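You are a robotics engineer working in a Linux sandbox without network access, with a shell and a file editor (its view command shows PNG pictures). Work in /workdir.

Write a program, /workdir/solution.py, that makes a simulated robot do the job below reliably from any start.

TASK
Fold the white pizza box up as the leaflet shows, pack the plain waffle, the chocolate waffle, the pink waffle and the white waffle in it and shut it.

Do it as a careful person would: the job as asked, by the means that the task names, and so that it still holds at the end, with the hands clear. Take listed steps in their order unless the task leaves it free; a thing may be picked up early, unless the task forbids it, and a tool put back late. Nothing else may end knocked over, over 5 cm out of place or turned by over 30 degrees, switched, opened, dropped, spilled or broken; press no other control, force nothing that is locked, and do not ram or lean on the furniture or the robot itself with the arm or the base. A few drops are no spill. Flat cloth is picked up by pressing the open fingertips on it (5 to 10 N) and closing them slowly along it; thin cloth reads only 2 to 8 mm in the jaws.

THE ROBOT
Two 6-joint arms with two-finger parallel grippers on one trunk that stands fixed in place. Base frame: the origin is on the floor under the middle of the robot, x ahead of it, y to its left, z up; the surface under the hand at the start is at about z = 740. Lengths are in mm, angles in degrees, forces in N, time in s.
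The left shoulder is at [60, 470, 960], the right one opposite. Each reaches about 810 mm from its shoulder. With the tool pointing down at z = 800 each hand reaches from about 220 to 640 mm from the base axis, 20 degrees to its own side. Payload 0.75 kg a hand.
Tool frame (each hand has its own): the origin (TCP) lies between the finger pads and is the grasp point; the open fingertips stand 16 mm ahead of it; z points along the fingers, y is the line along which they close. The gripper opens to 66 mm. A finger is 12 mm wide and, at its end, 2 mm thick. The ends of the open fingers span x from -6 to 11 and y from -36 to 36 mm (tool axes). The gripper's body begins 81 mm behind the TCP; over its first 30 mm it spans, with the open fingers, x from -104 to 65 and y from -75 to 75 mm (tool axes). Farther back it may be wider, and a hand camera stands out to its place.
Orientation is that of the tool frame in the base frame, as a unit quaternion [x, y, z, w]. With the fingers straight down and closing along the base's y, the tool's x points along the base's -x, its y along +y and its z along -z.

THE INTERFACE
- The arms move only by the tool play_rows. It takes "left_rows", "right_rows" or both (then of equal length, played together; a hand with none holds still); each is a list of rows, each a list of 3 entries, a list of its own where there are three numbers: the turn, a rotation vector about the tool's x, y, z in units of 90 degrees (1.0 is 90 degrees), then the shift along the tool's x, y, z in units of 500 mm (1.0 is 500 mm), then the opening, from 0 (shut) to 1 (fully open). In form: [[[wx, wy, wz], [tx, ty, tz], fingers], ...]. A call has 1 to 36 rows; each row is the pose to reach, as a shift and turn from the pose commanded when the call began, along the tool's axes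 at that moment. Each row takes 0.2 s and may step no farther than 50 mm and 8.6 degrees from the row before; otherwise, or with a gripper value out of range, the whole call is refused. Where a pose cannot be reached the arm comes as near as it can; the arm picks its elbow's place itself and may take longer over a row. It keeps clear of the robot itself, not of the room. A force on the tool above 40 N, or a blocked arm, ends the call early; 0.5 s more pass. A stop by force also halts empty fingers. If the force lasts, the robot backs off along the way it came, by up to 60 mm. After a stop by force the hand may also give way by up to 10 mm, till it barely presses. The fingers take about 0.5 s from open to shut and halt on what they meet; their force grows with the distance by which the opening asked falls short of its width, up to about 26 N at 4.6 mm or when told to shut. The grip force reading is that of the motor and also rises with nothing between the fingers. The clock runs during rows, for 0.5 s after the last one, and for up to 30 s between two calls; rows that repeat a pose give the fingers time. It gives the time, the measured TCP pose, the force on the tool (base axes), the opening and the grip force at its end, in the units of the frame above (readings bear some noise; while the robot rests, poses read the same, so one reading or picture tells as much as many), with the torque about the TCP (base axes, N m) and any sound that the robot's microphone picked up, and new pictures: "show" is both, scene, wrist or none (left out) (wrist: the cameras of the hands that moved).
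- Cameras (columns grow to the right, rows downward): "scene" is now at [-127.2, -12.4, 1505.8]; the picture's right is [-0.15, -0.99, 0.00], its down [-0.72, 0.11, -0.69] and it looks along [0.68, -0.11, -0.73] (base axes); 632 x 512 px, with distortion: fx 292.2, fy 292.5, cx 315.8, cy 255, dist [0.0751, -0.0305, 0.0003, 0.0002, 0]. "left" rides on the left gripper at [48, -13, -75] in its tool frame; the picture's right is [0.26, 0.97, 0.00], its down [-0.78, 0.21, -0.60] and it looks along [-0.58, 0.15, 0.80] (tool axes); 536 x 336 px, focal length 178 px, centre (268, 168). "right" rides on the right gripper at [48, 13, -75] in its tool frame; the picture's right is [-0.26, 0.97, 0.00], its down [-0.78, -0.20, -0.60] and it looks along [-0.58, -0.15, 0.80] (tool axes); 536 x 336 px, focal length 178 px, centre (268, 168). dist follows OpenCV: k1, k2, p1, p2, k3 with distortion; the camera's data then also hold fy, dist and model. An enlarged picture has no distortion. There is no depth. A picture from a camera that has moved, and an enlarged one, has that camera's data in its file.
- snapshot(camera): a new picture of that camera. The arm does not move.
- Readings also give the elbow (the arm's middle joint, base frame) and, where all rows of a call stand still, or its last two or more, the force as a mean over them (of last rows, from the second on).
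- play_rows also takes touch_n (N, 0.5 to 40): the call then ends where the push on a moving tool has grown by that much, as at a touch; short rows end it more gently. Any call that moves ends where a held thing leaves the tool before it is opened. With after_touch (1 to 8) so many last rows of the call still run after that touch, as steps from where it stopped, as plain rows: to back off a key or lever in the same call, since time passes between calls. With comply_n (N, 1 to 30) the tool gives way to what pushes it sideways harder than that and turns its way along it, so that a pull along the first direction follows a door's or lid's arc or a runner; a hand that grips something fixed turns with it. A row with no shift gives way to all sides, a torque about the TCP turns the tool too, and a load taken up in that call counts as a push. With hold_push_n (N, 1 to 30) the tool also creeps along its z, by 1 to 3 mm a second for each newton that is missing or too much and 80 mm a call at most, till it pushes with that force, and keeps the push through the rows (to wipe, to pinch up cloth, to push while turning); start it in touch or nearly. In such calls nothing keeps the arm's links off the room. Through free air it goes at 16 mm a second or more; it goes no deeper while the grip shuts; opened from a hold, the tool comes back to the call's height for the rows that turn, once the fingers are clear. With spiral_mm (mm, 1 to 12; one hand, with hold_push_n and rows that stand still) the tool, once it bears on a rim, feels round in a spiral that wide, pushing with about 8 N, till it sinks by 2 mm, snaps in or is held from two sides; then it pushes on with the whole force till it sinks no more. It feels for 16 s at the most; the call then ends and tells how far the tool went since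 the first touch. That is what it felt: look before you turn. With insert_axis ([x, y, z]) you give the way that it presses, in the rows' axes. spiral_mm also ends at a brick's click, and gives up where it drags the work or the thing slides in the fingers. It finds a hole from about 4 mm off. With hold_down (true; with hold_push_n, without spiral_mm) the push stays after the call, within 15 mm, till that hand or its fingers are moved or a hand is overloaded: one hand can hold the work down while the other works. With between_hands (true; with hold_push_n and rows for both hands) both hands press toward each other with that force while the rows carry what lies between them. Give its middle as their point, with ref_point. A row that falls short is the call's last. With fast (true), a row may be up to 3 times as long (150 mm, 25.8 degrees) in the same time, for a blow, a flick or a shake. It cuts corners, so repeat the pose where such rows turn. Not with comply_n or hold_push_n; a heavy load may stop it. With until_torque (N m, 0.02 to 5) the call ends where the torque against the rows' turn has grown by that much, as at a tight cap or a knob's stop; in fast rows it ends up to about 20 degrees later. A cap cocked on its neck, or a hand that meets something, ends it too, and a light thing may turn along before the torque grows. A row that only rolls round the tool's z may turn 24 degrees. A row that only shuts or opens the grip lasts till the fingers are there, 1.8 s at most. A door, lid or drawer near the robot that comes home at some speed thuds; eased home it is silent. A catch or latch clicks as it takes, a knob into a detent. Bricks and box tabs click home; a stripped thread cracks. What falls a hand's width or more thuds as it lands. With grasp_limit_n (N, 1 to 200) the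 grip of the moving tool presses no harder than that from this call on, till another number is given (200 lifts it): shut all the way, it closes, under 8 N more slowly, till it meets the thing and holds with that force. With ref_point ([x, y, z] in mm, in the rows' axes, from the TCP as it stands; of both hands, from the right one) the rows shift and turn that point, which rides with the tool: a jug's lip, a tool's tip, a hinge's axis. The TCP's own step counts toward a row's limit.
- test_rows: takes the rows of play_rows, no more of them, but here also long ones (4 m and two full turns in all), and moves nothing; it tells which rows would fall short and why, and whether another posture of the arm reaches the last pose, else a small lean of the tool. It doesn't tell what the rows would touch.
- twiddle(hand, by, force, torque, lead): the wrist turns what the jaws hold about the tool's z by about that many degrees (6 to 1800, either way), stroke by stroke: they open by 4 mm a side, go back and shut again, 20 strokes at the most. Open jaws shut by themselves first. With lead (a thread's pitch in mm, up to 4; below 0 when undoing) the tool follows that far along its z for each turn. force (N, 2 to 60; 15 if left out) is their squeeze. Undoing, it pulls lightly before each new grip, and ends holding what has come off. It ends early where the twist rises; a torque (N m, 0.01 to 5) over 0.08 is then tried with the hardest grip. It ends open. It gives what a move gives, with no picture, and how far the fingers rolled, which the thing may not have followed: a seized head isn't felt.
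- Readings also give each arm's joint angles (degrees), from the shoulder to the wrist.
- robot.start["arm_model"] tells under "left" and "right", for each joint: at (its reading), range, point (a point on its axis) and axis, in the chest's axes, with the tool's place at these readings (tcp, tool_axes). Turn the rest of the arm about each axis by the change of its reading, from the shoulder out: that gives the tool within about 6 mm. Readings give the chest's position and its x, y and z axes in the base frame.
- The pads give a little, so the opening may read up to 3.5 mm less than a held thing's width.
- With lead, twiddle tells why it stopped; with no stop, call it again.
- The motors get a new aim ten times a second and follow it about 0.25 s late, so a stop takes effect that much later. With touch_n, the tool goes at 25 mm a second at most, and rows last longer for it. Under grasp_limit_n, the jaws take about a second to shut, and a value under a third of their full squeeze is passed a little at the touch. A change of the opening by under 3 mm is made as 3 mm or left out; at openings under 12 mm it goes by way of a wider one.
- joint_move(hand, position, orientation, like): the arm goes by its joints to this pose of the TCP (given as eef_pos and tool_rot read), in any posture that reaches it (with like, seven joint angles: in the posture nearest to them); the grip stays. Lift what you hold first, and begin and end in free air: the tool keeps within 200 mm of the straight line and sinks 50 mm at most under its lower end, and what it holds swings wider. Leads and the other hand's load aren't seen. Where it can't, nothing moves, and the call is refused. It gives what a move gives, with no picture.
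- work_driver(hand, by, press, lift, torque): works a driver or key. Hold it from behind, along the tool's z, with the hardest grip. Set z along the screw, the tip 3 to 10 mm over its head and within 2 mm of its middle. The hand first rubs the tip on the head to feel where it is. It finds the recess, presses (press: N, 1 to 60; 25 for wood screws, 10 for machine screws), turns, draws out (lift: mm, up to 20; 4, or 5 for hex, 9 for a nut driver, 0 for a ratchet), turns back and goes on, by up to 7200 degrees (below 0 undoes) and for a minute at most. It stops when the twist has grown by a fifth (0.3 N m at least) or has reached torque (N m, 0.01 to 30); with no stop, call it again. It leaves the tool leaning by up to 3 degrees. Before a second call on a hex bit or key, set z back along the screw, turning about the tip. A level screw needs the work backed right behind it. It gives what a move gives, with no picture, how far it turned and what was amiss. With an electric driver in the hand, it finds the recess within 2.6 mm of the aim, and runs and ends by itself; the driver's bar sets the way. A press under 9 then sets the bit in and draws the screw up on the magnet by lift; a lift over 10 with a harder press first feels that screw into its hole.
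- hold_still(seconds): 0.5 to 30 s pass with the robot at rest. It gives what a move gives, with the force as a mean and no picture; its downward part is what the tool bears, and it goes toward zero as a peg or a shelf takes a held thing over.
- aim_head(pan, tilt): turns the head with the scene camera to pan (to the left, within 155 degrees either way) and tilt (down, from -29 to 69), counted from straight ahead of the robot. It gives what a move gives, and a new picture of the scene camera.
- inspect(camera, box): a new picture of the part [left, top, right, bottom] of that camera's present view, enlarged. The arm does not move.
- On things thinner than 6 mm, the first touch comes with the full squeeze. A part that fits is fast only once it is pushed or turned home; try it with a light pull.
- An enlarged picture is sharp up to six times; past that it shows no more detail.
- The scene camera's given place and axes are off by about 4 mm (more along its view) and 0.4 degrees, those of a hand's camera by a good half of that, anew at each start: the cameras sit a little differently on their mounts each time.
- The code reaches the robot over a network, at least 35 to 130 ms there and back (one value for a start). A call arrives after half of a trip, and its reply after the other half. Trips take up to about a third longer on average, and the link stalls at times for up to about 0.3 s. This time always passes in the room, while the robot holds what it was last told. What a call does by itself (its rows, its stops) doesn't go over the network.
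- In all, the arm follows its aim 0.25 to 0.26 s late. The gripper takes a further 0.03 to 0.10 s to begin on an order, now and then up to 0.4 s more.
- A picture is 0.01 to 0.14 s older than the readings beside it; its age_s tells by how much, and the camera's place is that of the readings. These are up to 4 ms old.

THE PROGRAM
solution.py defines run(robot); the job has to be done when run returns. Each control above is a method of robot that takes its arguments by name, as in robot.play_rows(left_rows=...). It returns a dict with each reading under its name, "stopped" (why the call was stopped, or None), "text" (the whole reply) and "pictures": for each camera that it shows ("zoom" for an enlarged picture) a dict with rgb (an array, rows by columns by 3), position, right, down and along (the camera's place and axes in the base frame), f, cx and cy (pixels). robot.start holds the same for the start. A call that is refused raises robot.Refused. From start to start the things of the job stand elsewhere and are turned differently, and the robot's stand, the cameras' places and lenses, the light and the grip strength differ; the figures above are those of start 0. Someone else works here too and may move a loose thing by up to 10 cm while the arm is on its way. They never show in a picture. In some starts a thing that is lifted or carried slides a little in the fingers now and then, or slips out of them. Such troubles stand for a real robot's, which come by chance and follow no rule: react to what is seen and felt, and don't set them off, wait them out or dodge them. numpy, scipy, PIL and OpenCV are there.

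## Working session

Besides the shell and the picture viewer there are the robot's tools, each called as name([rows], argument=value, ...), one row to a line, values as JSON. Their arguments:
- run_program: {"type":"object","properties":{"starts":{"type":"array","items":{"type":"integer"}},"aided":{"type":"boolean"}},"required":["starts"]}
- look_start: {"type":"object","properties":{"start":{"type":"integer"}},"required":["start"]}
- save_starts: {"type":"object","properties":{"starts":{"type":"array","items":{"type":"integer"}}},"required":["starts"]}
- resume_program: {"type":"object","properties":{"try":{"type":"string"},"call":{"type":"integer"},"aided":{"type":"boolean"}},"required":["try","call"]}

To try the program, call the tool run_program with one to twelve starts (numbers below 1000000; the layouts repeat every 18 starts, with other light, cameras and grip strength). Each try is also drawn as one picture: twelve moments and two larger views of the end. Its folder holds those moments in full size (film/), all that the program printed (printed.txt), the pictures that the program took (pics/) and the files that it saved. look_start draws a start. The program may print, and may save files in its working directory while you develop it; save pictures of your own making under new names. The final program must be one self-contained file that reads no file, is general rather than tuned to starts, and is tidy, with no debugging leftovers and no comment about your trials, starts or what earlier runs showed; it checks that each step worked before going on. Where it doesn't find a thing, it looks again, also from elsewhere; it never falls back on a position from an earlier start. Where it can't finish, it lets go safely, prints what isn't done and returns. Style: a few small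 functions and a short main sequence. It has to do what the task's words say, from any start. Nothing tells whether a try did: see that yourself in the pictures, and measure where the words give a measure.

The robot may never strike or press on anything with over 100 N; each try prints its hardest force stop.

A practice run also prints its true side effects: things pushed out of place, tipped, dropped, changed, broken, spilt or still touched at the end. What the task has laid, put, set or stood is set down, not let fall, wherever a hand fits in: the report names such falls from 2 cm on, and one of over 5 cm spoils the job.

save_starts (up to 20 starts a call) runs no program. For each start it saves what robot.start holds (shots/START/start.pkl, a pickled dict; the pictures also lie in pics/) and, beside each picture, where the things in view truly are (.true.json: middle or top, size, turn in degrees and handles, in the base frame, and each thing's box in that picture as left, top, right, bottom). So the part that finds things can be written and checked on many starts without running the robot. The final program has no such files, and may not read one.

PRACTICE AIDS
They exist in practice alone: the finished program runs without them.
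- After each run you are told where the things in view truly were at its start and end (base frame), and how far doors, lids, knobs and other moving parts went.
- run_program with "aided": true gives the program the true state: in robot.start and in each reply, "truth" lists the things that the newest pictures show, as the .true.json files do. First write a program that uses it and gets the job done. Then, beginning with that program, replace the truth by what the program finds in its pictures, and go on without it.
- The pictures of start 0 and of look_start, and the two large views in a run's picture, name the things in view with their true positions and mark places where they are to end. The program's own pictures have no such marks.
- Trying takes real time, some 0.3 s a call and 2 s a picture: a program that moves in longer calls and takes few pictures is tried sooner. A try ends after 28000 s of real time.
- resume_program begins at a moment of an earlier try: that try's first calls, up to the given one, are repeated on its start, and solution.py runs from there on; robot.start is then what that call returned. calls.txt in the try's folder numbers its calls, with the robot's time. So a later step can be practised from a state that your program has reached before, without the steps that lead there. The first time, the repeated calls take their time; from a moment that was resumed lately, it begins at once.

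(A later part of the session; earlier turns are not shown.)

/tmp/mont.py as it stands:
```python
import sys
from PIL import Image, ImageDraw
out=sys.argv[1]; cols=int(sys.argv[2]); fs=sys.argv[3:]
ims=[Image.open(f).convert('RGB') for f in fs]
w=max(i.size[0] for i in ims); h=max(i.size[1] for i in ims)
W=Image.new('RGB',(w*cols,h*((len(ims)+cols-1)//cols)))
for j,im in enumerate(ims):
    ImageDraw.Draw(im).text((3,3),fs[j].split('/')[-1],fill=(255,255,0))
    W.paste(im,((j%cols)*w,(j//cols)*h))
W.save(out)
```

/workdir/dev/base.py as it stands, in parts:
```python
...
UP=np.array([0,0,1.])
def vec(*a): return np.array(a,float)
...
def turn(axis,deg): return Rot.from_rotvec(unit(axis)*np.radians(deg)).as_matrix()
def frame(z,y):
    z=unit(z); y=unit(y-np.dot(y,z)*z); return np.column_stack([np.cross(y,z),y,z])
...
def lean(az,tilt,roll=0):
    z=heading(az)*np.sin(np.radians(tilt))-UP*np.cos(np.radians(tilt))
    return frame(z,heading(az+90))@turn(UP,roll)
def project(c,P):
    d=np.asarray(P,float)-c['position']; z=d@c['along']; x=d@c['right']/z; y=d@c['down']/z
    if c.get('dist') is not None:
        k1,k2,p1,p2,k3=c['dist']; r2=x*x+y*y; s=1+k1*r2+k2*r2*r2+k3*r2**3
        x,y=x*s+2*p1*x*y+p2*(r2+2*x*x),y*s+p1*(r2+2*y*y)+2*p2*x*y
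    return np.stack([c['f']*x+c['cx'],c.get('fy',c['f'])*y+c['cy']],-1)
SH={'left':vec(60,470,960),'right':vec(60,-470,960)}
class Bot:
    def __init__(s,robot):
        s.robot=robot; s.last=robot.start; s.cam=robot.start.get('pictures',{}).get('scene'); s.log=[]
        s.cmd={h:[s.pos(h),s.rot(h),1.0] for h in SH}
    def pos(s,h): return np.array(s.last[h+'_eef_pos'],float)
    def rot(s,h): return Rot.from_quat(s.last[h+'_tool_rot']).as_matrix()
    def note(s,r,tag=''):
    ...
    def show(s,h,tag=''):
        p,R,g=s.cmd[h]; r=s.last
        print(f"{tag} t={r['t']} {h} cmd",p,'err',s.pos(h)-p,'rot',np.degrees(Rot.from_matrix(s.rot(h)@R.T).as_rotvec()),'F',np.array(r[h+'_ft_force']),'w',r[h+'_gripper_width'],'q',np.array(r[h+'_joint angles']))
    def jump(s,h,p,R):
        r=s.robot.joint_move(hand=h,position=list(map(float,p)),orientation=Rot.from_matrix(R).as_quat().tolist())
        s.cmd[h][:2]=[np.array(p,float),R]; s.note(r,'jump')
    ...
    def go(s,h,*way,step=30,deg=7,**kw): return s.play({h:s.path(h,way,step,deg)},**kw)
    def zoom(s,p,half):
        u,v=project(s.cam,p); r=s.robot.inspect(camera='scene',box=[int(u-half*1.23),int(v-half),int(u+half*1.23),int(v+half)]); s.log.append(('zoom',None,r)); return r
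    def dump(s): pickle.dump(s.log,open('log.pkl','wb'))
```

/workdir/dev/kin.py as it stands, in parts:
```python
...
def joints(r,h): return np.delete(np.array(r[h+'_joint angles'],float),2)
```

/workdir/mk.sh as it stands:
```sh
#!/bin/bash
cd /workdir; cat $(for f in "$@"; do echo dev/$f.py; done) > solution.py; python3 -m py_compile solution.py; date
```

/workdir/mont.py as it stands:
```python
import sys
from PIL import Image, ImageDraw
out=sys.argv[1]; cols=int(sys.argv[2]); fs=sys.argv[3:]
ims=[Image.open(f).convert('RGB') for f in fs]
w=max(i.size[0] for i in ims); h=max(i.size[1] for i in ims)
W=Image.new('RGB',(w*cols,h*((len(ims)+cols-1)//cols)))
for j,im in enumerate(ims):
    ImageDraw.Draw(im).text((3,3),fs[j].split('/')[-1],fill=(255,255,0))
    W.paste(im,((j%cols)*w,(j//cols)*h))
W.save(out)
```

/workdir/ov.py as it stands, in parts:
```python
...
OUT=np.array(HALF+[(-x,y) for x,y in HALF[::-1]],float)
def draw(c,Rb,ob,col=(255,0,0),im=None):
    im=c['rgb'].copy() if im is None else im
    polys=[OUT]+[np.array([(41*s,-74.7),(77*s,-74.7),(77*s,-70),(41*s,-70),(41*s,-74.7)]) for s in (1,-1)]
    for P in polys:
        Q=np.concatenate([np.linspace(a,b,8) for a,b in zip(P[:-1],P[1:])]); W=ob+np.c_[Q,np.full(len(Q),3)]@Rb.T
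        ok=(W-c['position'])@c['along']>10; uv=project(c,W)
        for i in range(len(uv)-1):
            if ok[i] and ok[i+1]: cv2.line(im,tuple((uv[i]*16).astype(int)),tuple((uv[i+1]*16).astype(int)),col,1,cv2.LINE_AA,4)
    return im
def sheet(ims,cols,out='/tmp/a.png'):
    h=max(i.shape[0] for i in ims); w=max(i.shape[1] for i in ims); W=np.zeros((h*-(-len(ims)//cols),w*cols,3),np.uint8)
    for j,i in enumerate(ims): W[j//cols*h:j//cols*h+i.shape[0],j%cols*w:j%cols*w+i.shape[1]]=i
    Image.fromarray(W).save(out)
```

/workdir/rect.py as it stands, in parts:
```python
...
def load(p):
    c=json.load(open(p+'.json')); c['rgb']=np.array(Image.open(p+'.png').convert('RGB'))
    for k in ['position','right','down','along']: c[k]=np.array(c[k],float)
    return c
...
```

View /tmp/a.png

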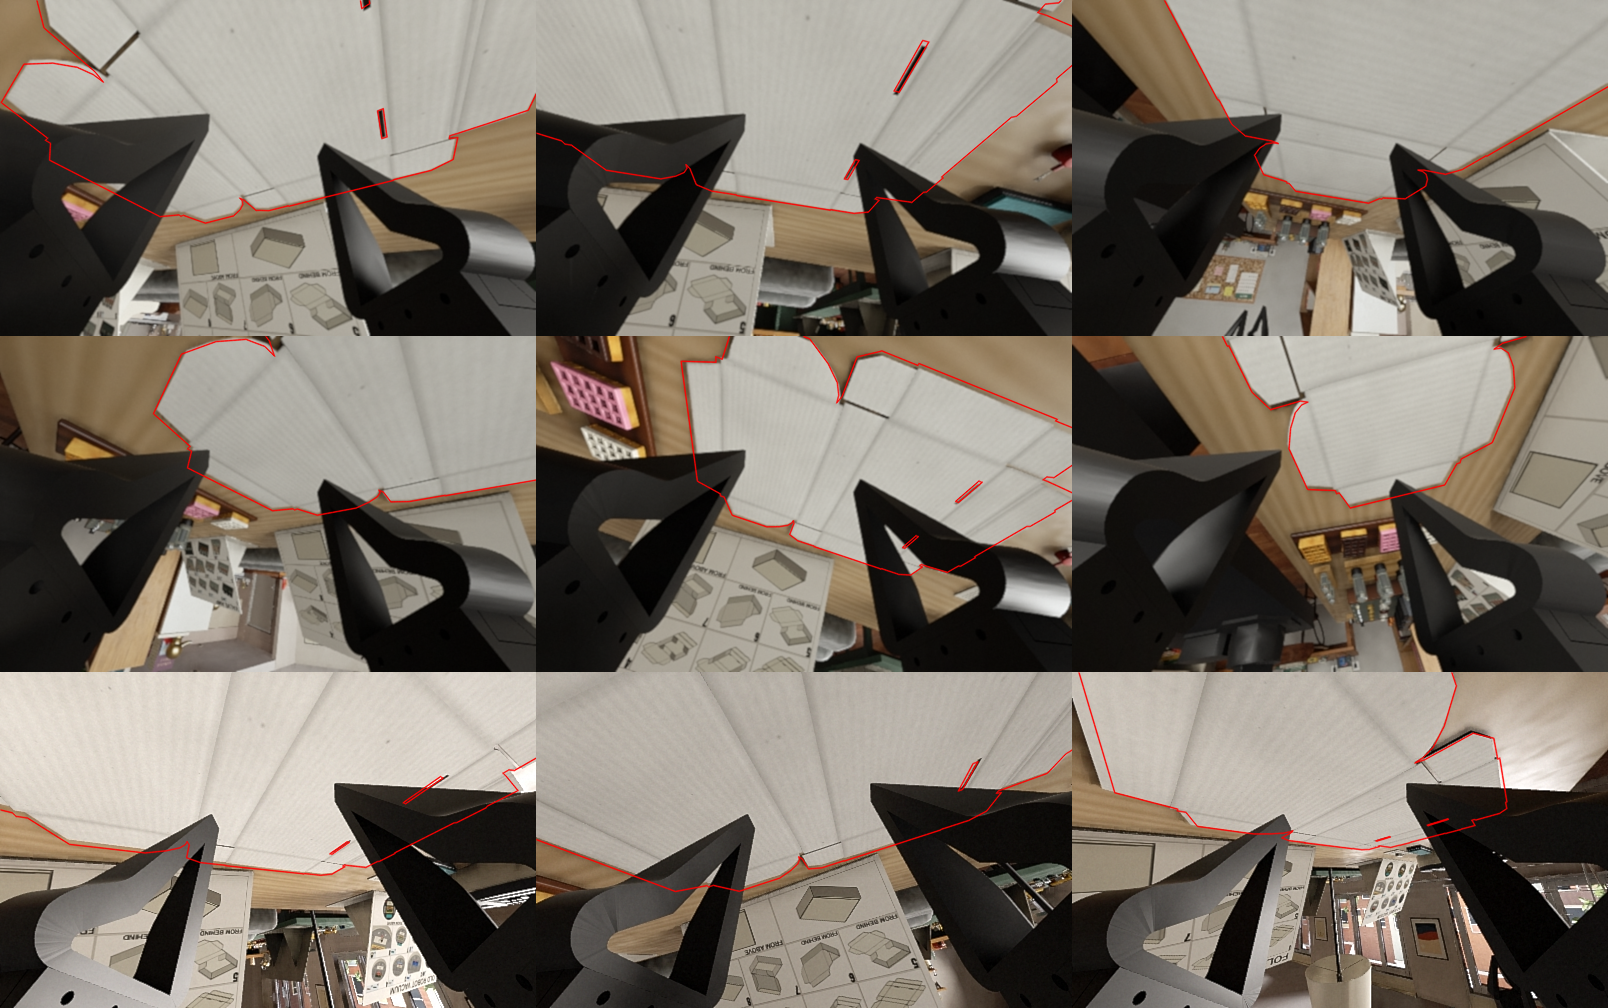

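```bash
cd /workdir
python3 - <<'E'
exec(open('/workdir/ov.py').read())
ims=[]
for i in range(18):
    c=pickle.load(open(f'/workdir/shots/{i}/start.pkl','rb'))['pictures']['scene']
    s=2.4; yy,xx=np.meshgrid(np.arange(600,-500,-s),np.arange(850,100,-s))
    m=project(c,np.stack([xx,yy,np.full_like(xx,741)],-1)).astype(np.float32)
    im=cv2.remap(c['rgb'],m[...,0],m[...,1],cv2.INTER_LINEAR)
    for x in range(200,850,100): im[int((850-x)/s),::4]=(0,255,255); cv2.putText(im,str(x),(0,int((850-x)/s)),0,.35,(0,255,255))
    for y in range(-400,600,100): im[::4,int((600-y)/s)]=(0,255,255); cv2.putText(im,str(y),(int((600-y)/s),310),0,.35,(0,255,255))
    cv2.putText(im,str(i),(430,20),0,.6,(255,255,0),2)
    ims.append(im)
sheet(ims,4)
c=pickle.load(open(f'/workdir/shots/0/start.pkl','rb'))['pictures']['scene']
for uv in [(100,386),(400,342)]:
    xy=cv2.undistortPoints(np.array([[uv]],float),np.array([[c['f'],0,c['cx']],[0,c['fy'],c['cy']],[0,0,1]]),c['dist'])[0,0]
    d=c['along']+xy[0]*c['right']+xy[1]*c['down']; print(c['position']+d*(833-c['position'][2])/d[2])
E
```

```text
[186.8 412.4 833. ]
[ 179.2 -268.9  833. ]
```

View /tmp/a.png

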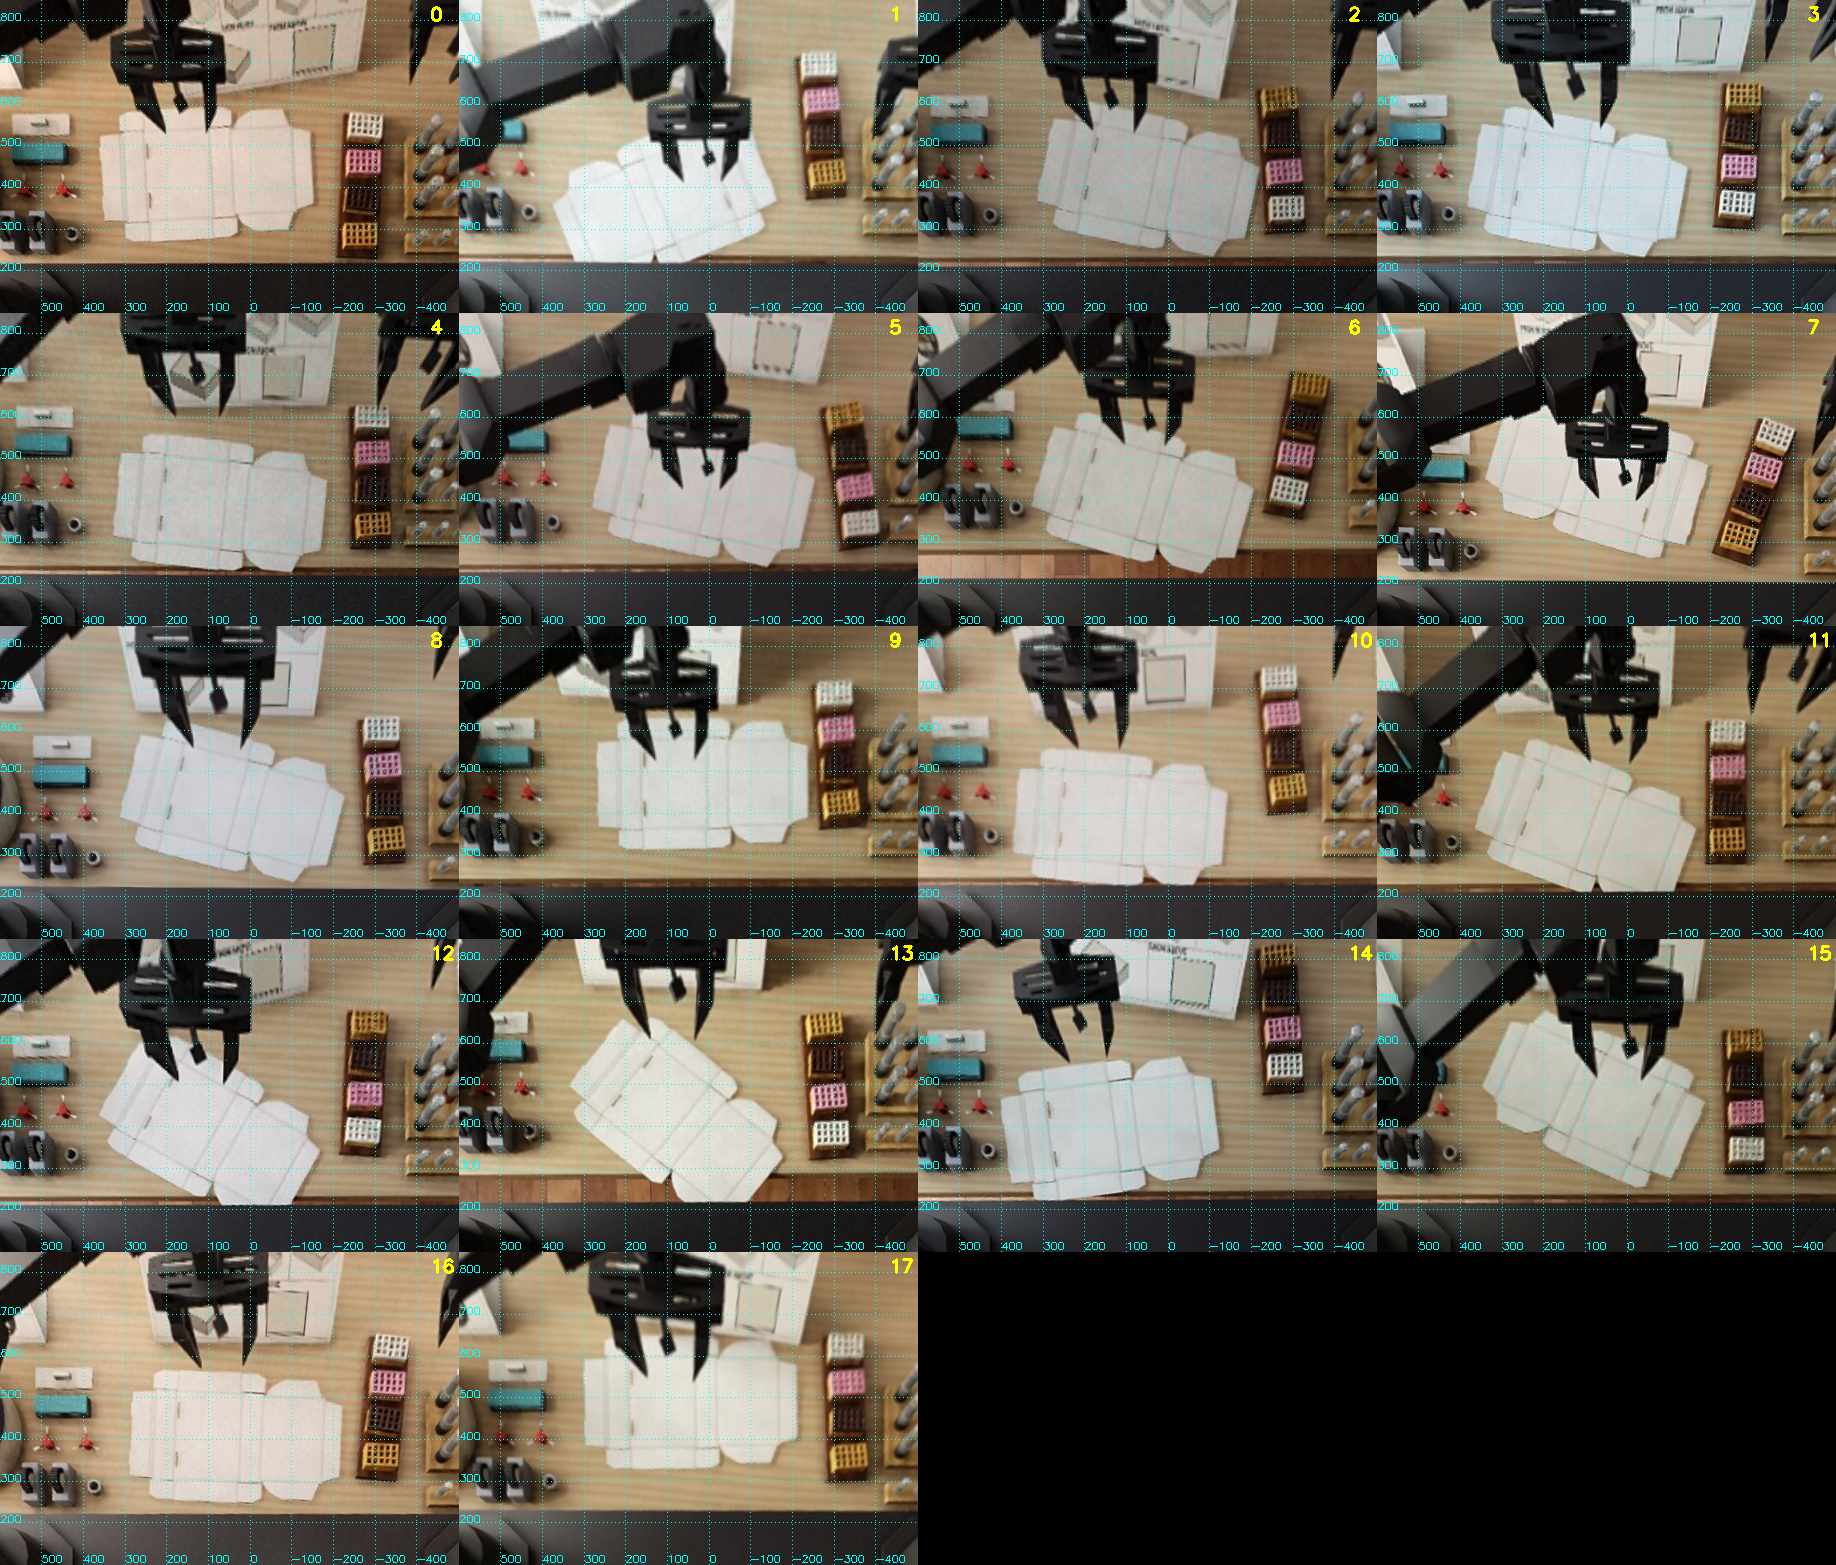

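```bash
cd /workdir
cat > dev/exp.py <<'E'
def truth(b,r=None,show=True):
    r=r or b.last; T={t['name'].replace('white pizza box','').strip():t for t in r.get('truth',[]) if 'pizza' in t['name']}
    if show: print('   TRUTH',{k:t['now'] for k,t in T.items() if 'now' in t},[(t['centre'],t['yaw'],t['tilt']) for k,t in T.items() if k==''])
    return T
def boxframe(b):
    t=truth(b,b.robot.start,False)['']; return vec(t['centre'][0],t['centre'][1],740),turn(UP,t['yaw'])
def settle(b,h,p,R,g=None,n=2):
    b.go(h,(p+b.off[h],R,g))
    for i in range(n):
        e=b.pos(h)-p
        if np.linalg.norm(e)<1: break
        b.off[h]=b.off[h]-e; b.go(h,(p+b.off[h],R,g))
def mv(b,h,*way,**kw): return b.go(h,*[(w[0]+b.off[h],)+tuple(w[1:]) for w in way],**kw)
def lowest(R,ys): return min((R@vec(x,y,16))[2] for x in (-6,6) for y in ys)
E
cat > dev/e2.py <<'E'
def run(robot):
    b=Bot(robot); b.off={h:vec(0,0,8) for h in SH}; o,B=boxframe(b); W=lambda *p:o+B@vec(*p)
    b.jump('left',vec(300,200,900),frame(vec(0.14,-0.27,-1),X))
    Rr=lean(58,28); p=W(-20,62,3)-Rr@vec(0,0,16)
    b.jump('right',p+vec(0,-30,120),Rr)
    settle(b,'right',p+vec(0,0,15),Rr,0); b.show('right')
    mv(b,'right',(p+vec(0,0,-4),Rr,0),step=5); b.show('right')
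    h='left'; R=frame(B@vec(-0.14,0.2,-1),-B[:,0]); tip=vec(0,-33,16)
    T=lambda x,z:W(x,-20,z)-R@vec(0,-33,16)+UP*((R@tip)[2]-lowest(R,[-33,-35]))
    settle(b,h,T(165,12),R,1); b.show(h)
    for z in (6,3,0,-2):
        mv(b,h,(T(165,z),R),step=4); print(b.pos(h)-T(165,0)); b.show(h)
    truth(b,b.zoom(W(130,0,20),35))
    for x,z in [(157,-1),(153,-1),(152,6),(151,14),(148,22),(142,30),(132,30),(122,25),(110,22)]:
        mv(b,h,(T(x,z),R),step=4,show='wrist'); print(x,z,B.T@(b.pos(h)-T(0,0))); b.show(h); truth(b)
        truth(b,b.zoom(W(130,0,20),35))
    mv(b,h,(T(165,25),R),step=10,show='wrist'); truth(b);truth(b,b.zoom(W(130,0,20),35))
    b.dump()
E
./mk.sh base kin exp e2
```

```text
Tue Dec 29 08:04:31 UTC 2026
```

run_program(starts=[16], aided=true)

```text
start 16: the program ran to its end; ended at 31 s after 34 calls; force stops 0; side effects: waffle box is still touched; picture: runs/005_start16/film.png
truly, at the start (base frame, mm): white pizza box middle [408.0, 100.0, 741.0], turned 178.0 degrees; plain waffle middle [346.0, -306.0, 760.0], turned -92.0 degrees; white pizza box inside top [408.0, 98.0, 743.0], turned 178.0 degrees; chocolate waffle middle [430.0, -314.0, 760.0], turned -99.0 degrees; pink waffle middle [513.0, -322.0, 760.0], turned -93.0 degrees; white waffle middle [597.0, -330.0, 760.0], turned -97.0 degrees; power valve middle [350.0, -453.0, 792.0], turned -90.0 degrees; power valve middle [415.0, -453.0, 792.0], turned -90.0 degrees; power valve middle [480.0, -453.0, 792.0], turned -90.0 degrees; waffle board middle [472.0, -318.0, 745.0], turned -95.0 degrees; rectifier valve middle [415.0, -518.0, 792.0], turned -90.0 degrees; small valve middle [260.0, -445.0, 778.0], turned -90.0 degrees; white pizza box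 back wall middle [404.0, -4.0, 741.0], turned to -0.0 degrees (shut 90.0, open 0.0); white pizza box right back ear middle [273.0, 2.0, 741.0], turned to 0.0 degrees (shut 90.0, open 0.0); white pizza box right side middle [277.0, 105.0, 741.0], turned to 0.0 degrees (shut 90.0, open 0.0); small valve middle [350.0, -518.0, 778.0], turned -90.0 degrees
truly, at the end (base frame, mm): white pizza box middle [410.0, 103.0, 741.0], turned 178.0 degrees; plain waffle middle [346.0, -306.0, 760.0], turned -92.0 degrees; white pizza box inside top [410.0, 101.0, 743.0], turned 178.0 degrees; chocolate waffle middle [430.0, -314.0, 760.0], turned -99.0 degrees; pink waffle middle [513.0, -322.0, 760.0], turned -93.0 degrees; white waffle middle [597.0, -330.0, 760.0], turned -97.0 degrees; white pizza box right side middle [279.0, 108.0, 742.0], turned to 0.0 degrees (shut 90.0, open 0.0); white pizza box back wall middle [406.0, -1.0, 741.0], turned to 0.0 degrees (shut 90.0, open 0.0); white pizza box right front ear middle [283.0, 213.0, 742.0], turned to -0.0 degrees (shut 90.0, open 0.0); white pizza box right back ear middle [275.0, 5.0, 742.0], turned to 0.0 degrees (shut 90.0, open 0.0); white pizza box left back ear middle [537.0, -6.0, 742.0], turned to 0.0 degrees (shut 90.0, open 0.0); white pizza box left side middle [542.0, 98.0, 742.0], turned to 0.0 degrees (shut 90.0, open 0.0); white pizza box lid middle [402.0, -100.0, 742.0], turned to -0.0 degrees (shut 90.0, open 0.0); white pizza box front wall middle [414.0, 207.0, 742.0], turned to -0.0 degrees (shut 90.0, open 0.0); white pizza box left lid wing middle [523.0, -108.0, 742.0], turned to 0.0 degrees (shut 90.0, open 0.0); white pizza box wall top middle [415.0, 235.0, 742.0], turned to -0.0 degrees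 (shut 90.0, open 0.0)
truly, parts that move: white pizza box back wall turns from 90 (shut) to 0 (open) degrees: -0 at the start, -0 to -0 on the way, 0 at the end; white pizza box right back ear turns from 90 (shut) to 0 (open) degrees: 0 at the start, 0 to 0 on the way, 0 at the end; white pizza box right side turns from 90 (shut) to 0 (open) degrees: 0 at the start, 0 to 0 on the way, 0 at the end; white pizza box right front ear turns from 90 (shut) to 0 (open) degrees: -0 at the start, -0 to -0 on the way, -0 at the end; white pizza box front wall turns from 90 (shut) to 0 (open) degrees: -0 at the start, -0 to -0 on the way, -0 at the end; white pizza box wall top turns from 90 (shut) to 0 (open) degrees: -0 at the start, -0 to -0 on the way, -0 at the end; white pizza box inner wall turns from 90 (shut) to 0 (open) degrees: -0 at the start, -0 to -0 on the way, -0 at the end; white pizza box lid turns from 90 (shut) to 0 (open) degrees: 0 at the start, 0 to 0 on the way, -0 at the end
0], 178.0, 0)]
132 30 [135.4  -0.1  24.5]
 t=25.2 left cmd [309.7 121.8 796. ] err [ -5.7   5.9 -10.1] rot [ 1.2  0.9 -0.3] F [-2.1  2.6 -0.8] w 66.0 q [ 54.2  25.    0.  113.8   1.5  29.2 -38.6]
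   TRUTH {'back wall': 0.0, 'right side': 0.0, 'right front ear': -0.0, 'left back ear': 0.0, 'right back ear': 0.0, 'left side': 0.0, 'lid': -0.0, 'front wall': -0.0, 'wall top': -0.0, 'left lid wing': 0.0} [([410.0, 103.0, 741.0], 178.0, 0)]
   TRUTH {'back wall': 0.0, 'right side': 0.0, 'right front ear': -0.0, 'left back ear': 0.0, 'right back ear': 0.0, 'left side': 0.0, 'lid': -0.0, 'front wall': -0.0, 'wall top': -0.0, 'left lid wing': 0.0} [([410.0, 103.0, 741.0], 178.0, 0)]
122 25 [124.4   0.7  24.5]
 t=26.7 left cmd [319.7 121.4 791. ] err [-4.7  5.2 -5.1] rot [ 0.9  0.6 -0.2] F [-3.9  3.8  1.7] w 66.0 q [ 53.   25.7   0.  112.4   2.   29.2 -40.2]
   TRUTH {'back wall': 0.0, 'right side': 0.0, 'right front ear': -0.0, 'left back ear': 0.0, 'right back ear': 0.0, 'left side': 0.0, 'lid': -0.0, 'front wall': -0.0, 'wall top': -0.0, 'left lid wing': 0.0} [([410.0, 103.0, 741.0], 178.0, 0)]
   TRUTH {'back wall': 0.0, 'right side': 0.0, 'right front ear': -0.0, 'left back ear': 0.0, 'right back ear': 0.0, 'left side': 0.0, 'lid': -0.0, 'front wall': -0.0, 'wall top': -0.0, 'left lid wing': 0.0} [([410.0, 103.0, 741.0], 178.0, 0)]
110 22 [112.1   1.8  21.3]
 t=28.3 left cmd [331.7 121.  788. ] err [-4.5  4.  -5.3] rot [ 0.7  0.4 -0.3] F [-3.6  4.   0.9] w 66.0 q [ 51.6  27.2   0.  110.5   2.6  29.6 -42. ]
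   TRUTH {'back wall': 0.0, 'right side': 0.0, 'right front ear': -0.0, 'left back ear': 0.0, 'right back ear': 0.0, 'front wall': -0.0, 'left side': 0.0, 'lid': -0.0, 'wall top': -0.0, 'inner wall': -0.0} [([410.0, 103.0, 741.0], 178.0, 0)]
   TRUTH {'back wall': 0.0, 'right side': 0.0, 'right front ear': -0.0, 'left back ear': 0.0, 'right back ear': 0.0, 'front wall': -0.0, 'left side': 0.0, 'lid': -0.0, 'wall top': -0.0, 'inner wall': -0.0} [([410.0, 103.0, 741.0], 178.0, 0)]
   TRUTH {'right side': 0.0, 'back wall': 0.0, 'right front ear': -0.0, 'right back ear': 0.0, 'left back ear': 0.0, 'left side': 0.0, 'lid': -0.0, 'front wall': -0.0, 'left lid wing': 0.0, 'wall top': -0.0} [([410.0, 103.0, 741.0], 178.0, 0)]
   TRUTH {'right side': 0.0, 'back wall': 0.0, 'right front ear': -0.0, 'right back ear': 0.0, 'left back ear': 0.0, 'left side': 0.0, 'lid': -0.0, 'front wall': -0.0, 'left lid wing': 0.0, 'wall top': -0.0} [([410.0, 103.0, 741.0], 178.0, 0)]
```

```bash
cd /workdir/runs/005*; grep -v TRUTH printed.txt | cut -c1-170 | head -24; cd pics; python3 /workdir/mont.py /tmp/a.png 3 $(ls *zoom.png | head -6)
```

```text
 t=7.0 right cmd [425.3  35.9 781.6] err [-2.3 -3.4 -9.5] rot [-0.6  0.5  0. ] F [-0.3  0.4  1.7] w 0.0 q [53.5 51.   0.  69.6  4.  32.5 -7.4]
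 t=8.5 right cmd [425.3  35.9 762.6] err [-1.2 -2.3 -0.7] rot [-0.2  0.1 -0.1] F [-4.8 -5.8 10.2] w 0.0 q [53.5 52.3  0.  69.6  4.  30.6 -7.4]
 t=11.9 left cmd [276.7 122.9 778. ] err [-1.5  4.7 -4.9] rot [ 0.7  0.6 -0. ] F [-1.2  1.5  2.1] w 66.0 q [ 57.9  24.8   0.  118.2  -0.3  24.2 -33.2]
[ 0.8 -1.2  7.1]
 t=13.0 left cmd [276.7 122.9 772. ] err [-1.5  4.6 -3.5] rot [ 0.7  0.6 -0. ] F [-0.6  2.2  3.3] w 66.0 q [ 57.9  25.5   0.  118.2  -0.3  23.5 -33.1]
[ 0.6 -1.6  4.5]
 t=13.9 left cmd [276.7 122.9 769. ] err [-1.7  4.2 -3.1] rot [ 0.7  0.6 -0. ] F [-0.6  2.5  1.9] w 66.0 q [ 57.9  25.9   0.  118.2  -0.4  23.1 -33. ]
[ 1.1 -2.1  1.8]
 t=14.7 left cmd [276.7 122.9 766. ] err [-1.2  3.7 -2.8] rot [ 0.6  0.4 -0. ] F [0.  1.2 2.6] w 66.0 q [ 58.   26.4   0.  118.2  -0.4  22.4 -33. ]
[ 0.7 -1.8 -0.4]
 t=15.6 left cmd [276.7 122.9 764. ] err [-1.6  4.  -3. ] rot [ 0.6  0.5 -0.1] F [-0.4  2.1  2.1] w 66.0 q [ 58.   26.7   0.  118.2  -0.4  22.1 -33. ]
157 -1 [158.7   1.5  -0.5]
 t=17.0 left cmd [284.7 122.6 765. ] err [-4.   4.3 -4.1] rot [ 0.7  0.3 -0.3] F [-2.8  4.5  2.5] w 66.0 q [ 57.2  27.    0.  117.6   0.   22.4 -34.3]
153 -1 [155.2   1.6  -1.1]
 t=18.2 left cmd [288.7 122.5 765. ] err [-4.5  4.2 -4.7] rot [ 0.7  0.3 -0.3] F [-2.6  3.3  2.2] w 66.0 q [ 56.8  27.4   0.  117.1   0.3  22.6 -35.1]
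152 6 [156.   -1.4  -1.6]
 t=19.5 left cmd [289.7 122.4 772. ] err [ -6.2   7.4 -12.2] rot [ 1.6  1.1 -0.3] F [-0.5  1.6 -2.8] w 66.0 q [ 56.6  27.4   0.  116.9   0.3  23.9 -35.3]
151 14 [155.3  -2.5   3.9]
 t=20.9 left cmd [290.7 122.4 780. ] err [ -6.5   8.4 -14.7] rot [ 1.9  1.2 -0.2] F [-0.9  0.6 -4.5] w 66.0 q [ 56.4  26.6   0.  116.7   0.4  25.3 -35.5]
148 22 [152.3  -1.8  11.6]
 t=22.3 left cmd [293.7 122.3 788. ] err [ -6.5   7.7 -15. ] rot [ 1.9  1.2 -0.3] F [-0.9  0.7 -3.7] w 66.0 q [ 56.1  25.7   0.  116.1   0.5  26.7 -35.9]
142 30 [146.1  -1.3  19.4]
 t=23.8 left cmd [299.7 122.1 796. ] err [ -6.3   7.2 -15.2] rot [ 1.9  1.2 -0.3] F [-1.   0.5 -4.9] w 66.0 q [ 55.4  25.    0.  115.2   0.9  28.4 -36.9]
132 30 [135.4  -0.1  24.5]
```

View /tmp/a.png

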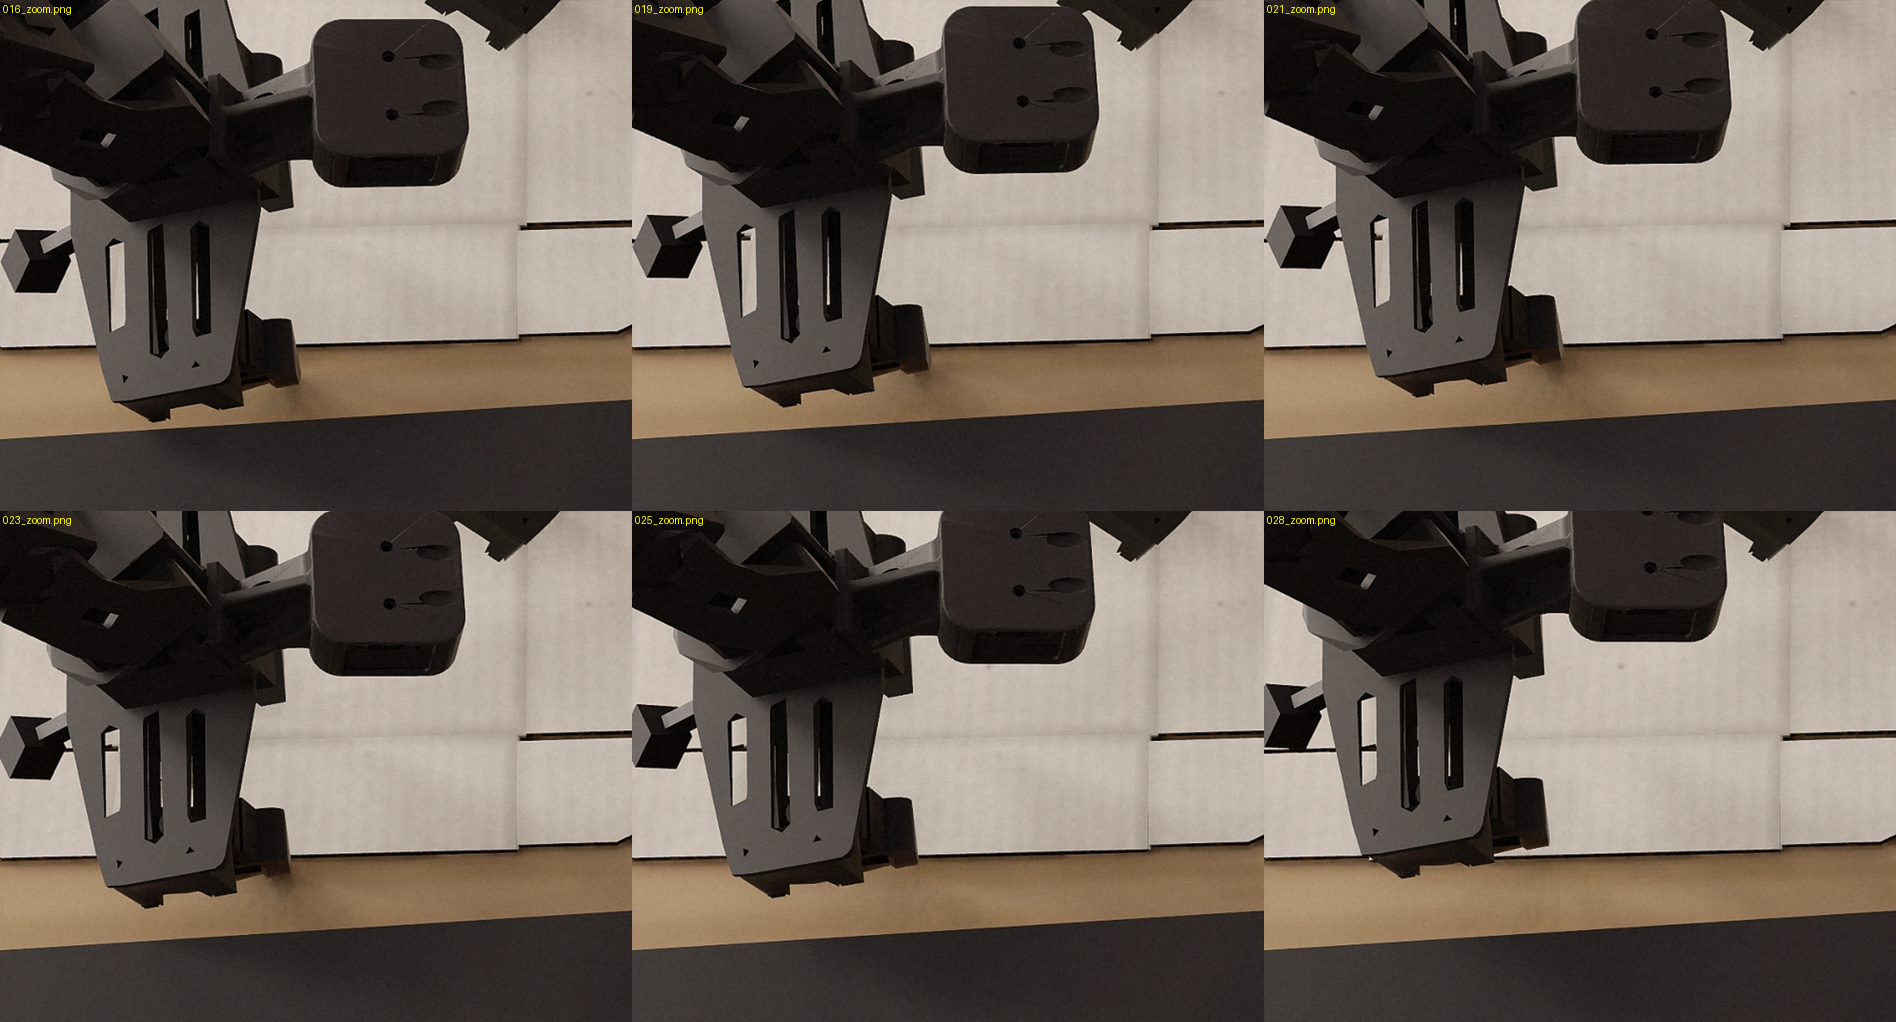

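```bash
cd /workdir; cat > dev/fit.py <<'E'
from scipy.optimize import least_squares
from scipy.ndimage import map_coordinates, gaussian_filter
def sample(img,uv): return map_coordinates(img,[uv[...,1],uv[...,0]],order=1,mode='nearest')
E
cat > pnp.py <<'E'
exec(open('/workdir/ov.py').read()); exec(open('/workdir/dev/fit.py').read())
def moved(c,x):
    D=Rot.from_rotvec(np.radians(x[3:])).as_matrix(); c=dict(c)
    c['position']=c['position']+x[:3]
    for k in ('right','down','along'): c[k]=D@c[k]
    return c
def edgepts():
    P=[];N=[];K=[]
    def add(a,b,k,step=5):
        a=vec(*a);b=vec(*b);L=np.linalg.norm(b-a)
        if L<12: return
        for t in np.arange(3,L-2.9,step): P.append(a+(b-a)*t/L); d=(b-a)/L; N.append(vec(d[1],-d[0])); K.append(k)
    for a,b in zip(OUT[:-1],OUT[1:]): add(a,b,0)
    for s in (1,-1):
        Q=[(41*s,-74.7),(41*s,-70),(77*s,-70),(77*s,-74.7),(41*s,-74.7)][::s]
        for a,b in zip(Q[:-1],Q[1:]): add(a,b,1,3)
    return np.array(P),np.array(N),np.array(K)
EP,EN,EK=edgepts()
def pnp(c,B,o,mask):
    g=gaussian_filter(c['rgb'][...,2].astype(float),0.6); x=np.zeros(6)
    P=o+np.c_[EP,np.full(len(EP),3)]@B.T; N=np.c_[EN,np.zeros(len(EN))]@B.T
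    for rad in (12,8,4,2.5,2.5):
        k=moved(c,x); uv=project(k,P); n=project(k,P+0.5*N)-uv; t=project(k,P+0.5*np.cross(UP,N))-uv
        t/=np.linalg.norm(t,axis=1)[:,None]; n-=t*(n*t).sum(1)[:,None]; n/=np.linalg.norm(n,axis=1)[:,None]
        ok=((P-k['position'])@k['along']>20)&(uv[:,0]>4)&(uv[:,0]<531)&(uv[:,1]>4)&(uv[:,1]<331)&(sample(mask,uv)<.1)
        s=np.arange(-rad,rad+.01,.25); S=uv[:,None]+n[:,None]*s[None,:,None]
        d=sample(g,S-n[:,None]*.7)-sample(g,S+n[:,None]*.7); j=d.argmax(1); ok&=(d.max(1)>8)&(j>0)&(j<len(s)-1)
        tg=S[np.arange(len(j)),j]
        f=lambda x:np.r_[((project(moved(c,x),P[ok])-tg[ok])*n[ok]).sum(1),x[:3]*.03,x[3:]*.1]
        r=least_squares(f,x,loss='cauchy',f_scale=max(.4,rad/5)); x=r.x
    return x,ok.sum(),np.median(np.abs(r.fun))
def fingermask(c):
    m=(cv2.GaussianBlur(c['rgb'],(0,0),1).max(2)<90).astype(np.uint8); m[:100]=0
    m=cv2.morphologyEx(m,cv2.MORPH_OPEN,np.ones((7,7),np.uint8))
    return cv2.dilate(m,np.ones((13,13),np.uint8)).astype(float)
def tipview(c,r,h):
    R=Rot.from_quat(r[h+'_tool_rot']).as_matrix(); p=vec(*r[h+'_eef_pos']); return p,R
E
python3 - <<'E'
exec(open('/workdir/pnp.py').read())
ims=[]
for f,o,yaw in [('004_start0',vec(429,166,740),-177),('005_start16',vec(410,103,740),178)]:
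  for tag,cm,r in pickle.load(open(f'/workdir/runs/{f}/log.pkl','rb')):
    for h in ('left','right'):
        if h in r['pictures']:
            c=r['pictures'][h]; B=turn(UP,yaw); x,n,e=pnp(c,B,o,fingermask(c)); p,R=tipview(c,r,h)
            D=Rot.from_rotvec(np.radians(x[3:])).as_matrix(); tip=p+R@vec(0,0,16); tt=c['position']+x[:3]+D@(tip-c['position'])
            print(f,h,r['t'],'dcam',x[:3],'drot',x[3:],'dtip',tt-tip,n,round(e,2),'q',joints(r,h))
            im=draw(moved(c,x),B,o)
            w=r[h+'_gripper_width']/2
            for q in [(-6,w,16),(6,w,16),(-6,-w,16),(6,-w,16)]: cv2.circle(im,tuple(np.round(project(c,p+R@vec(*q))).astype(int)),1,(0,255,0),-1)
            ims.append(im)
sheet([cv2.resize(i,None,fx=1.7,fy=1.7) for i in (ims[16],ims[17],ims[19],ims[12])],2)
E
```

```text
004_start0 left 3.7 dcam [-1.4  1.7  2.3] drot [-0.9 -0.2  0.5] dtip [-0.9  0.9  3. ] 140 0.25 q [ 41.9  24.9 100.9   0.5  43.6  -0.2]
004_start0 left 5.6 dcam [-2.6  1.5  1.6] drot [-0.9 -0.3  0.5] dtip [-1.9  1.5  2.7] 130 0.22 q [ 41.8  19.4 121.8   0.3   4.7  -0.1]
004_start0 left 8.0 dcam [-5.1  1.2  2.5] drot [-0.9 -0.6  0.2] dtip [-4.3  0.1  3. ] 98 0.24 q [44.9 26.1 99.4 -9.  47.2 50.1]
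004_start0 left 11.7 dcam [-1.2  3.3  1.9] drot [-0.4 -0.2  1. ] dtip [0.4 3.1 2.6] 107 0.05 q [ 33.1  24.1 107.1  34.2  39.4 -82. ]
004_start0 left 14.0 dcam [-3.3 -0.6  1.8] drot [-0.8 -0.2  0.9] dtip [-2.1 -0.5  2.9] 99 0.03 q [57.7 29.4 99.  -4.2 21.5  6.2]
004_start0 left 16.3 dcam [-6.2  2.   3.6] drot [-0.4 -0.5  1.3] dtip [-4.6  3.4  4.7] 97 0.03 q [ 40.5  31.  100.6  20.    9.2 -23.2]
004_start0 left 19.2 dcam [-3.1  1.   3.2] drot [-0.8 -0.3  0.7] dtip [-2.6  0.3  3.4] 191 0.23 q [57.4 32.3 73.7 -0.6 63.8 62.5]
004_start0 left 23.9 dcam [-0.3  0.8  2.8] drot [-0.9  0.   0.7] dtip [ 0.4 -0.6  3.8] 112 0.03 q [ 57.4  32.8  73.   -0.6  64.1 -57.1]
004_start0 right 29.7 dcam [ 1.3  2.  -1.9] drot [-0.3 -1.2  0.1] dtip [ 2.6  1.7 -0.8] 103 0.14 q [59.7 53.5 53.4 -7.3 53.2 20.8]
004_start0 right 31.6 dcam [ 0.6  3.8 -0.1] drot [ 0.  -0.7  0.4] dtip [0.5 4.4 0.9] 111 0.09 q [ 61.8  45.5  81.6 -55.6  17.2  68.6]
004_start0 right 34.1 dcam [ 2.2 -0.4 -1.9] drot [-0.4 -1.   0. ] dtip [ 3.5 -0.9 -0.6] 90 0.17 q [ 61.5  57.1  45.4 -13.5  62.9  66.2]
004_start0 right 37.8 dcam [-0.2  6.2  0.2] drot [-0.7 -0.3  0. ] dtip [ 0.   5.6 -0.7] 118 0.23 q [ 53.6  47.8  70.2  23.1  34.3 -54.2]
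004_start0 right 39.8 dcam [ 1.7  2.4 -0.6] drot [-0.1 -0.2  1.1] dtip [ 0.4  3.4 -0.5] 143 0.24 q [ 53.6  26.6 113.5  46.9   2.  -53.7]
004_start0 right 42.4 dcam [-75.2  35.6  14.3] drot [ -5.6  -4.5 -10.7] dtip [-62.   18.9  14.4] 106 0.45 q [ 50.1  45.5  82.9  49.9   0.3 -50.9]
004_start0 right 45.3 dcam [ 0.3 -1.2 -4.1] drot [-0.4 -1.1  0.3] dtip [ 1.7 -1.4 -2.9] 134 0.22 q [  55.8   23.2   94.6  175.1  -43.  -121. ]
004_start0 right 47.8 dcam [ 2.4  1.  -1.7] drot [-0.3 -0.9  0.5] dtip [ 3.   1.2 -1.2] 187 0.23 q [  55.7   23.1   94.7  175.4  -43.3 -175.4]
005_start16 left 17.0 dcam [ -8.4 -13.1   6.4] drot [3.2 0.2 2.9] dtip [-5.5 -7.4  2.9] 68 0.24 q [ 57.2  27.  117.6   0.   22.4 -34.3]
005_start16 left 18.2 dcam [ -7.9 -12.9   8.1] drot [3.4 0.5 2.7] dtip [-5.7 -7.1  4.3] 63 0.2 q [ 56.8  27.4 117.1   0.3  22.6 -35.1]
005_start16 left 19.5 dcam [ -7.8 -13.3   8.9] drot [3.6 0.5 2.7] dtip [-5.6 -7.1  5. ] 65 0.21 q [ 56.6  27.4 116.9   0.3  23.9 -35.3]
005_start16 left 20.9 dcam [  1.6 -17.4  33.1] drot [5.  4.6 2.6] dtip [-2.6 -9.2 26.5] 73 0.41 q [ 56.4  26.6 116.7   0.4  25.3 -35.5]
005_start16 left 22.3 dcam [-3.7 -5.7 10.1] drot [-1.6  2.6  2.7] dtip [-4.4 -7.1 10.9] 91 0.17 q [ 56.1  25.7 116.1   0.5  26.7 -35.9]
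005_start16 left 23.8 dcam [-4.9 -2.4  1.4] drot [-3.8  1.9  2.7] dtip [-4.5 -6.7  5. ] 108 0.26 q [ 55.4  25.  115.2   0.9  28.4 -36.9]
005_start16 left 25.2 dcam [-3.3 -2.5  1.8] drot [-3.5  2.3  2.6] dtip [-3.5 -6.3  5. ] 104 0.26 q [ 54.2  25.  113.8   1.5  29.2 -38.6]
005_start16 left 26.7 dcam [-1.3 -3.2  3. ] drot [-3.   2.6  2.5] dtip [-2.  -6.4  5.5] 108 0.25 q [ 53.   25.7 112.4   2.   29.2 -40.2]
005_start16 left 28.3 dcam [-2.5 -2.   0.1] drot [-3.6  2.3  2.6] dtip [-2.5 -5.8  3.4] 100 0.27 q [ 51.6  27.2 110.5   2.6  29.6 -42. ]
005_start16 left 30.4 dcam [-5.4 -0.4  4.8] drot [-3.6  2.2  2.6] dtip [-5.4 -4.4  8. ] 100 0.21 q [ 57.9  23.9 117.7  -0.2  26.4 -33.3]
```

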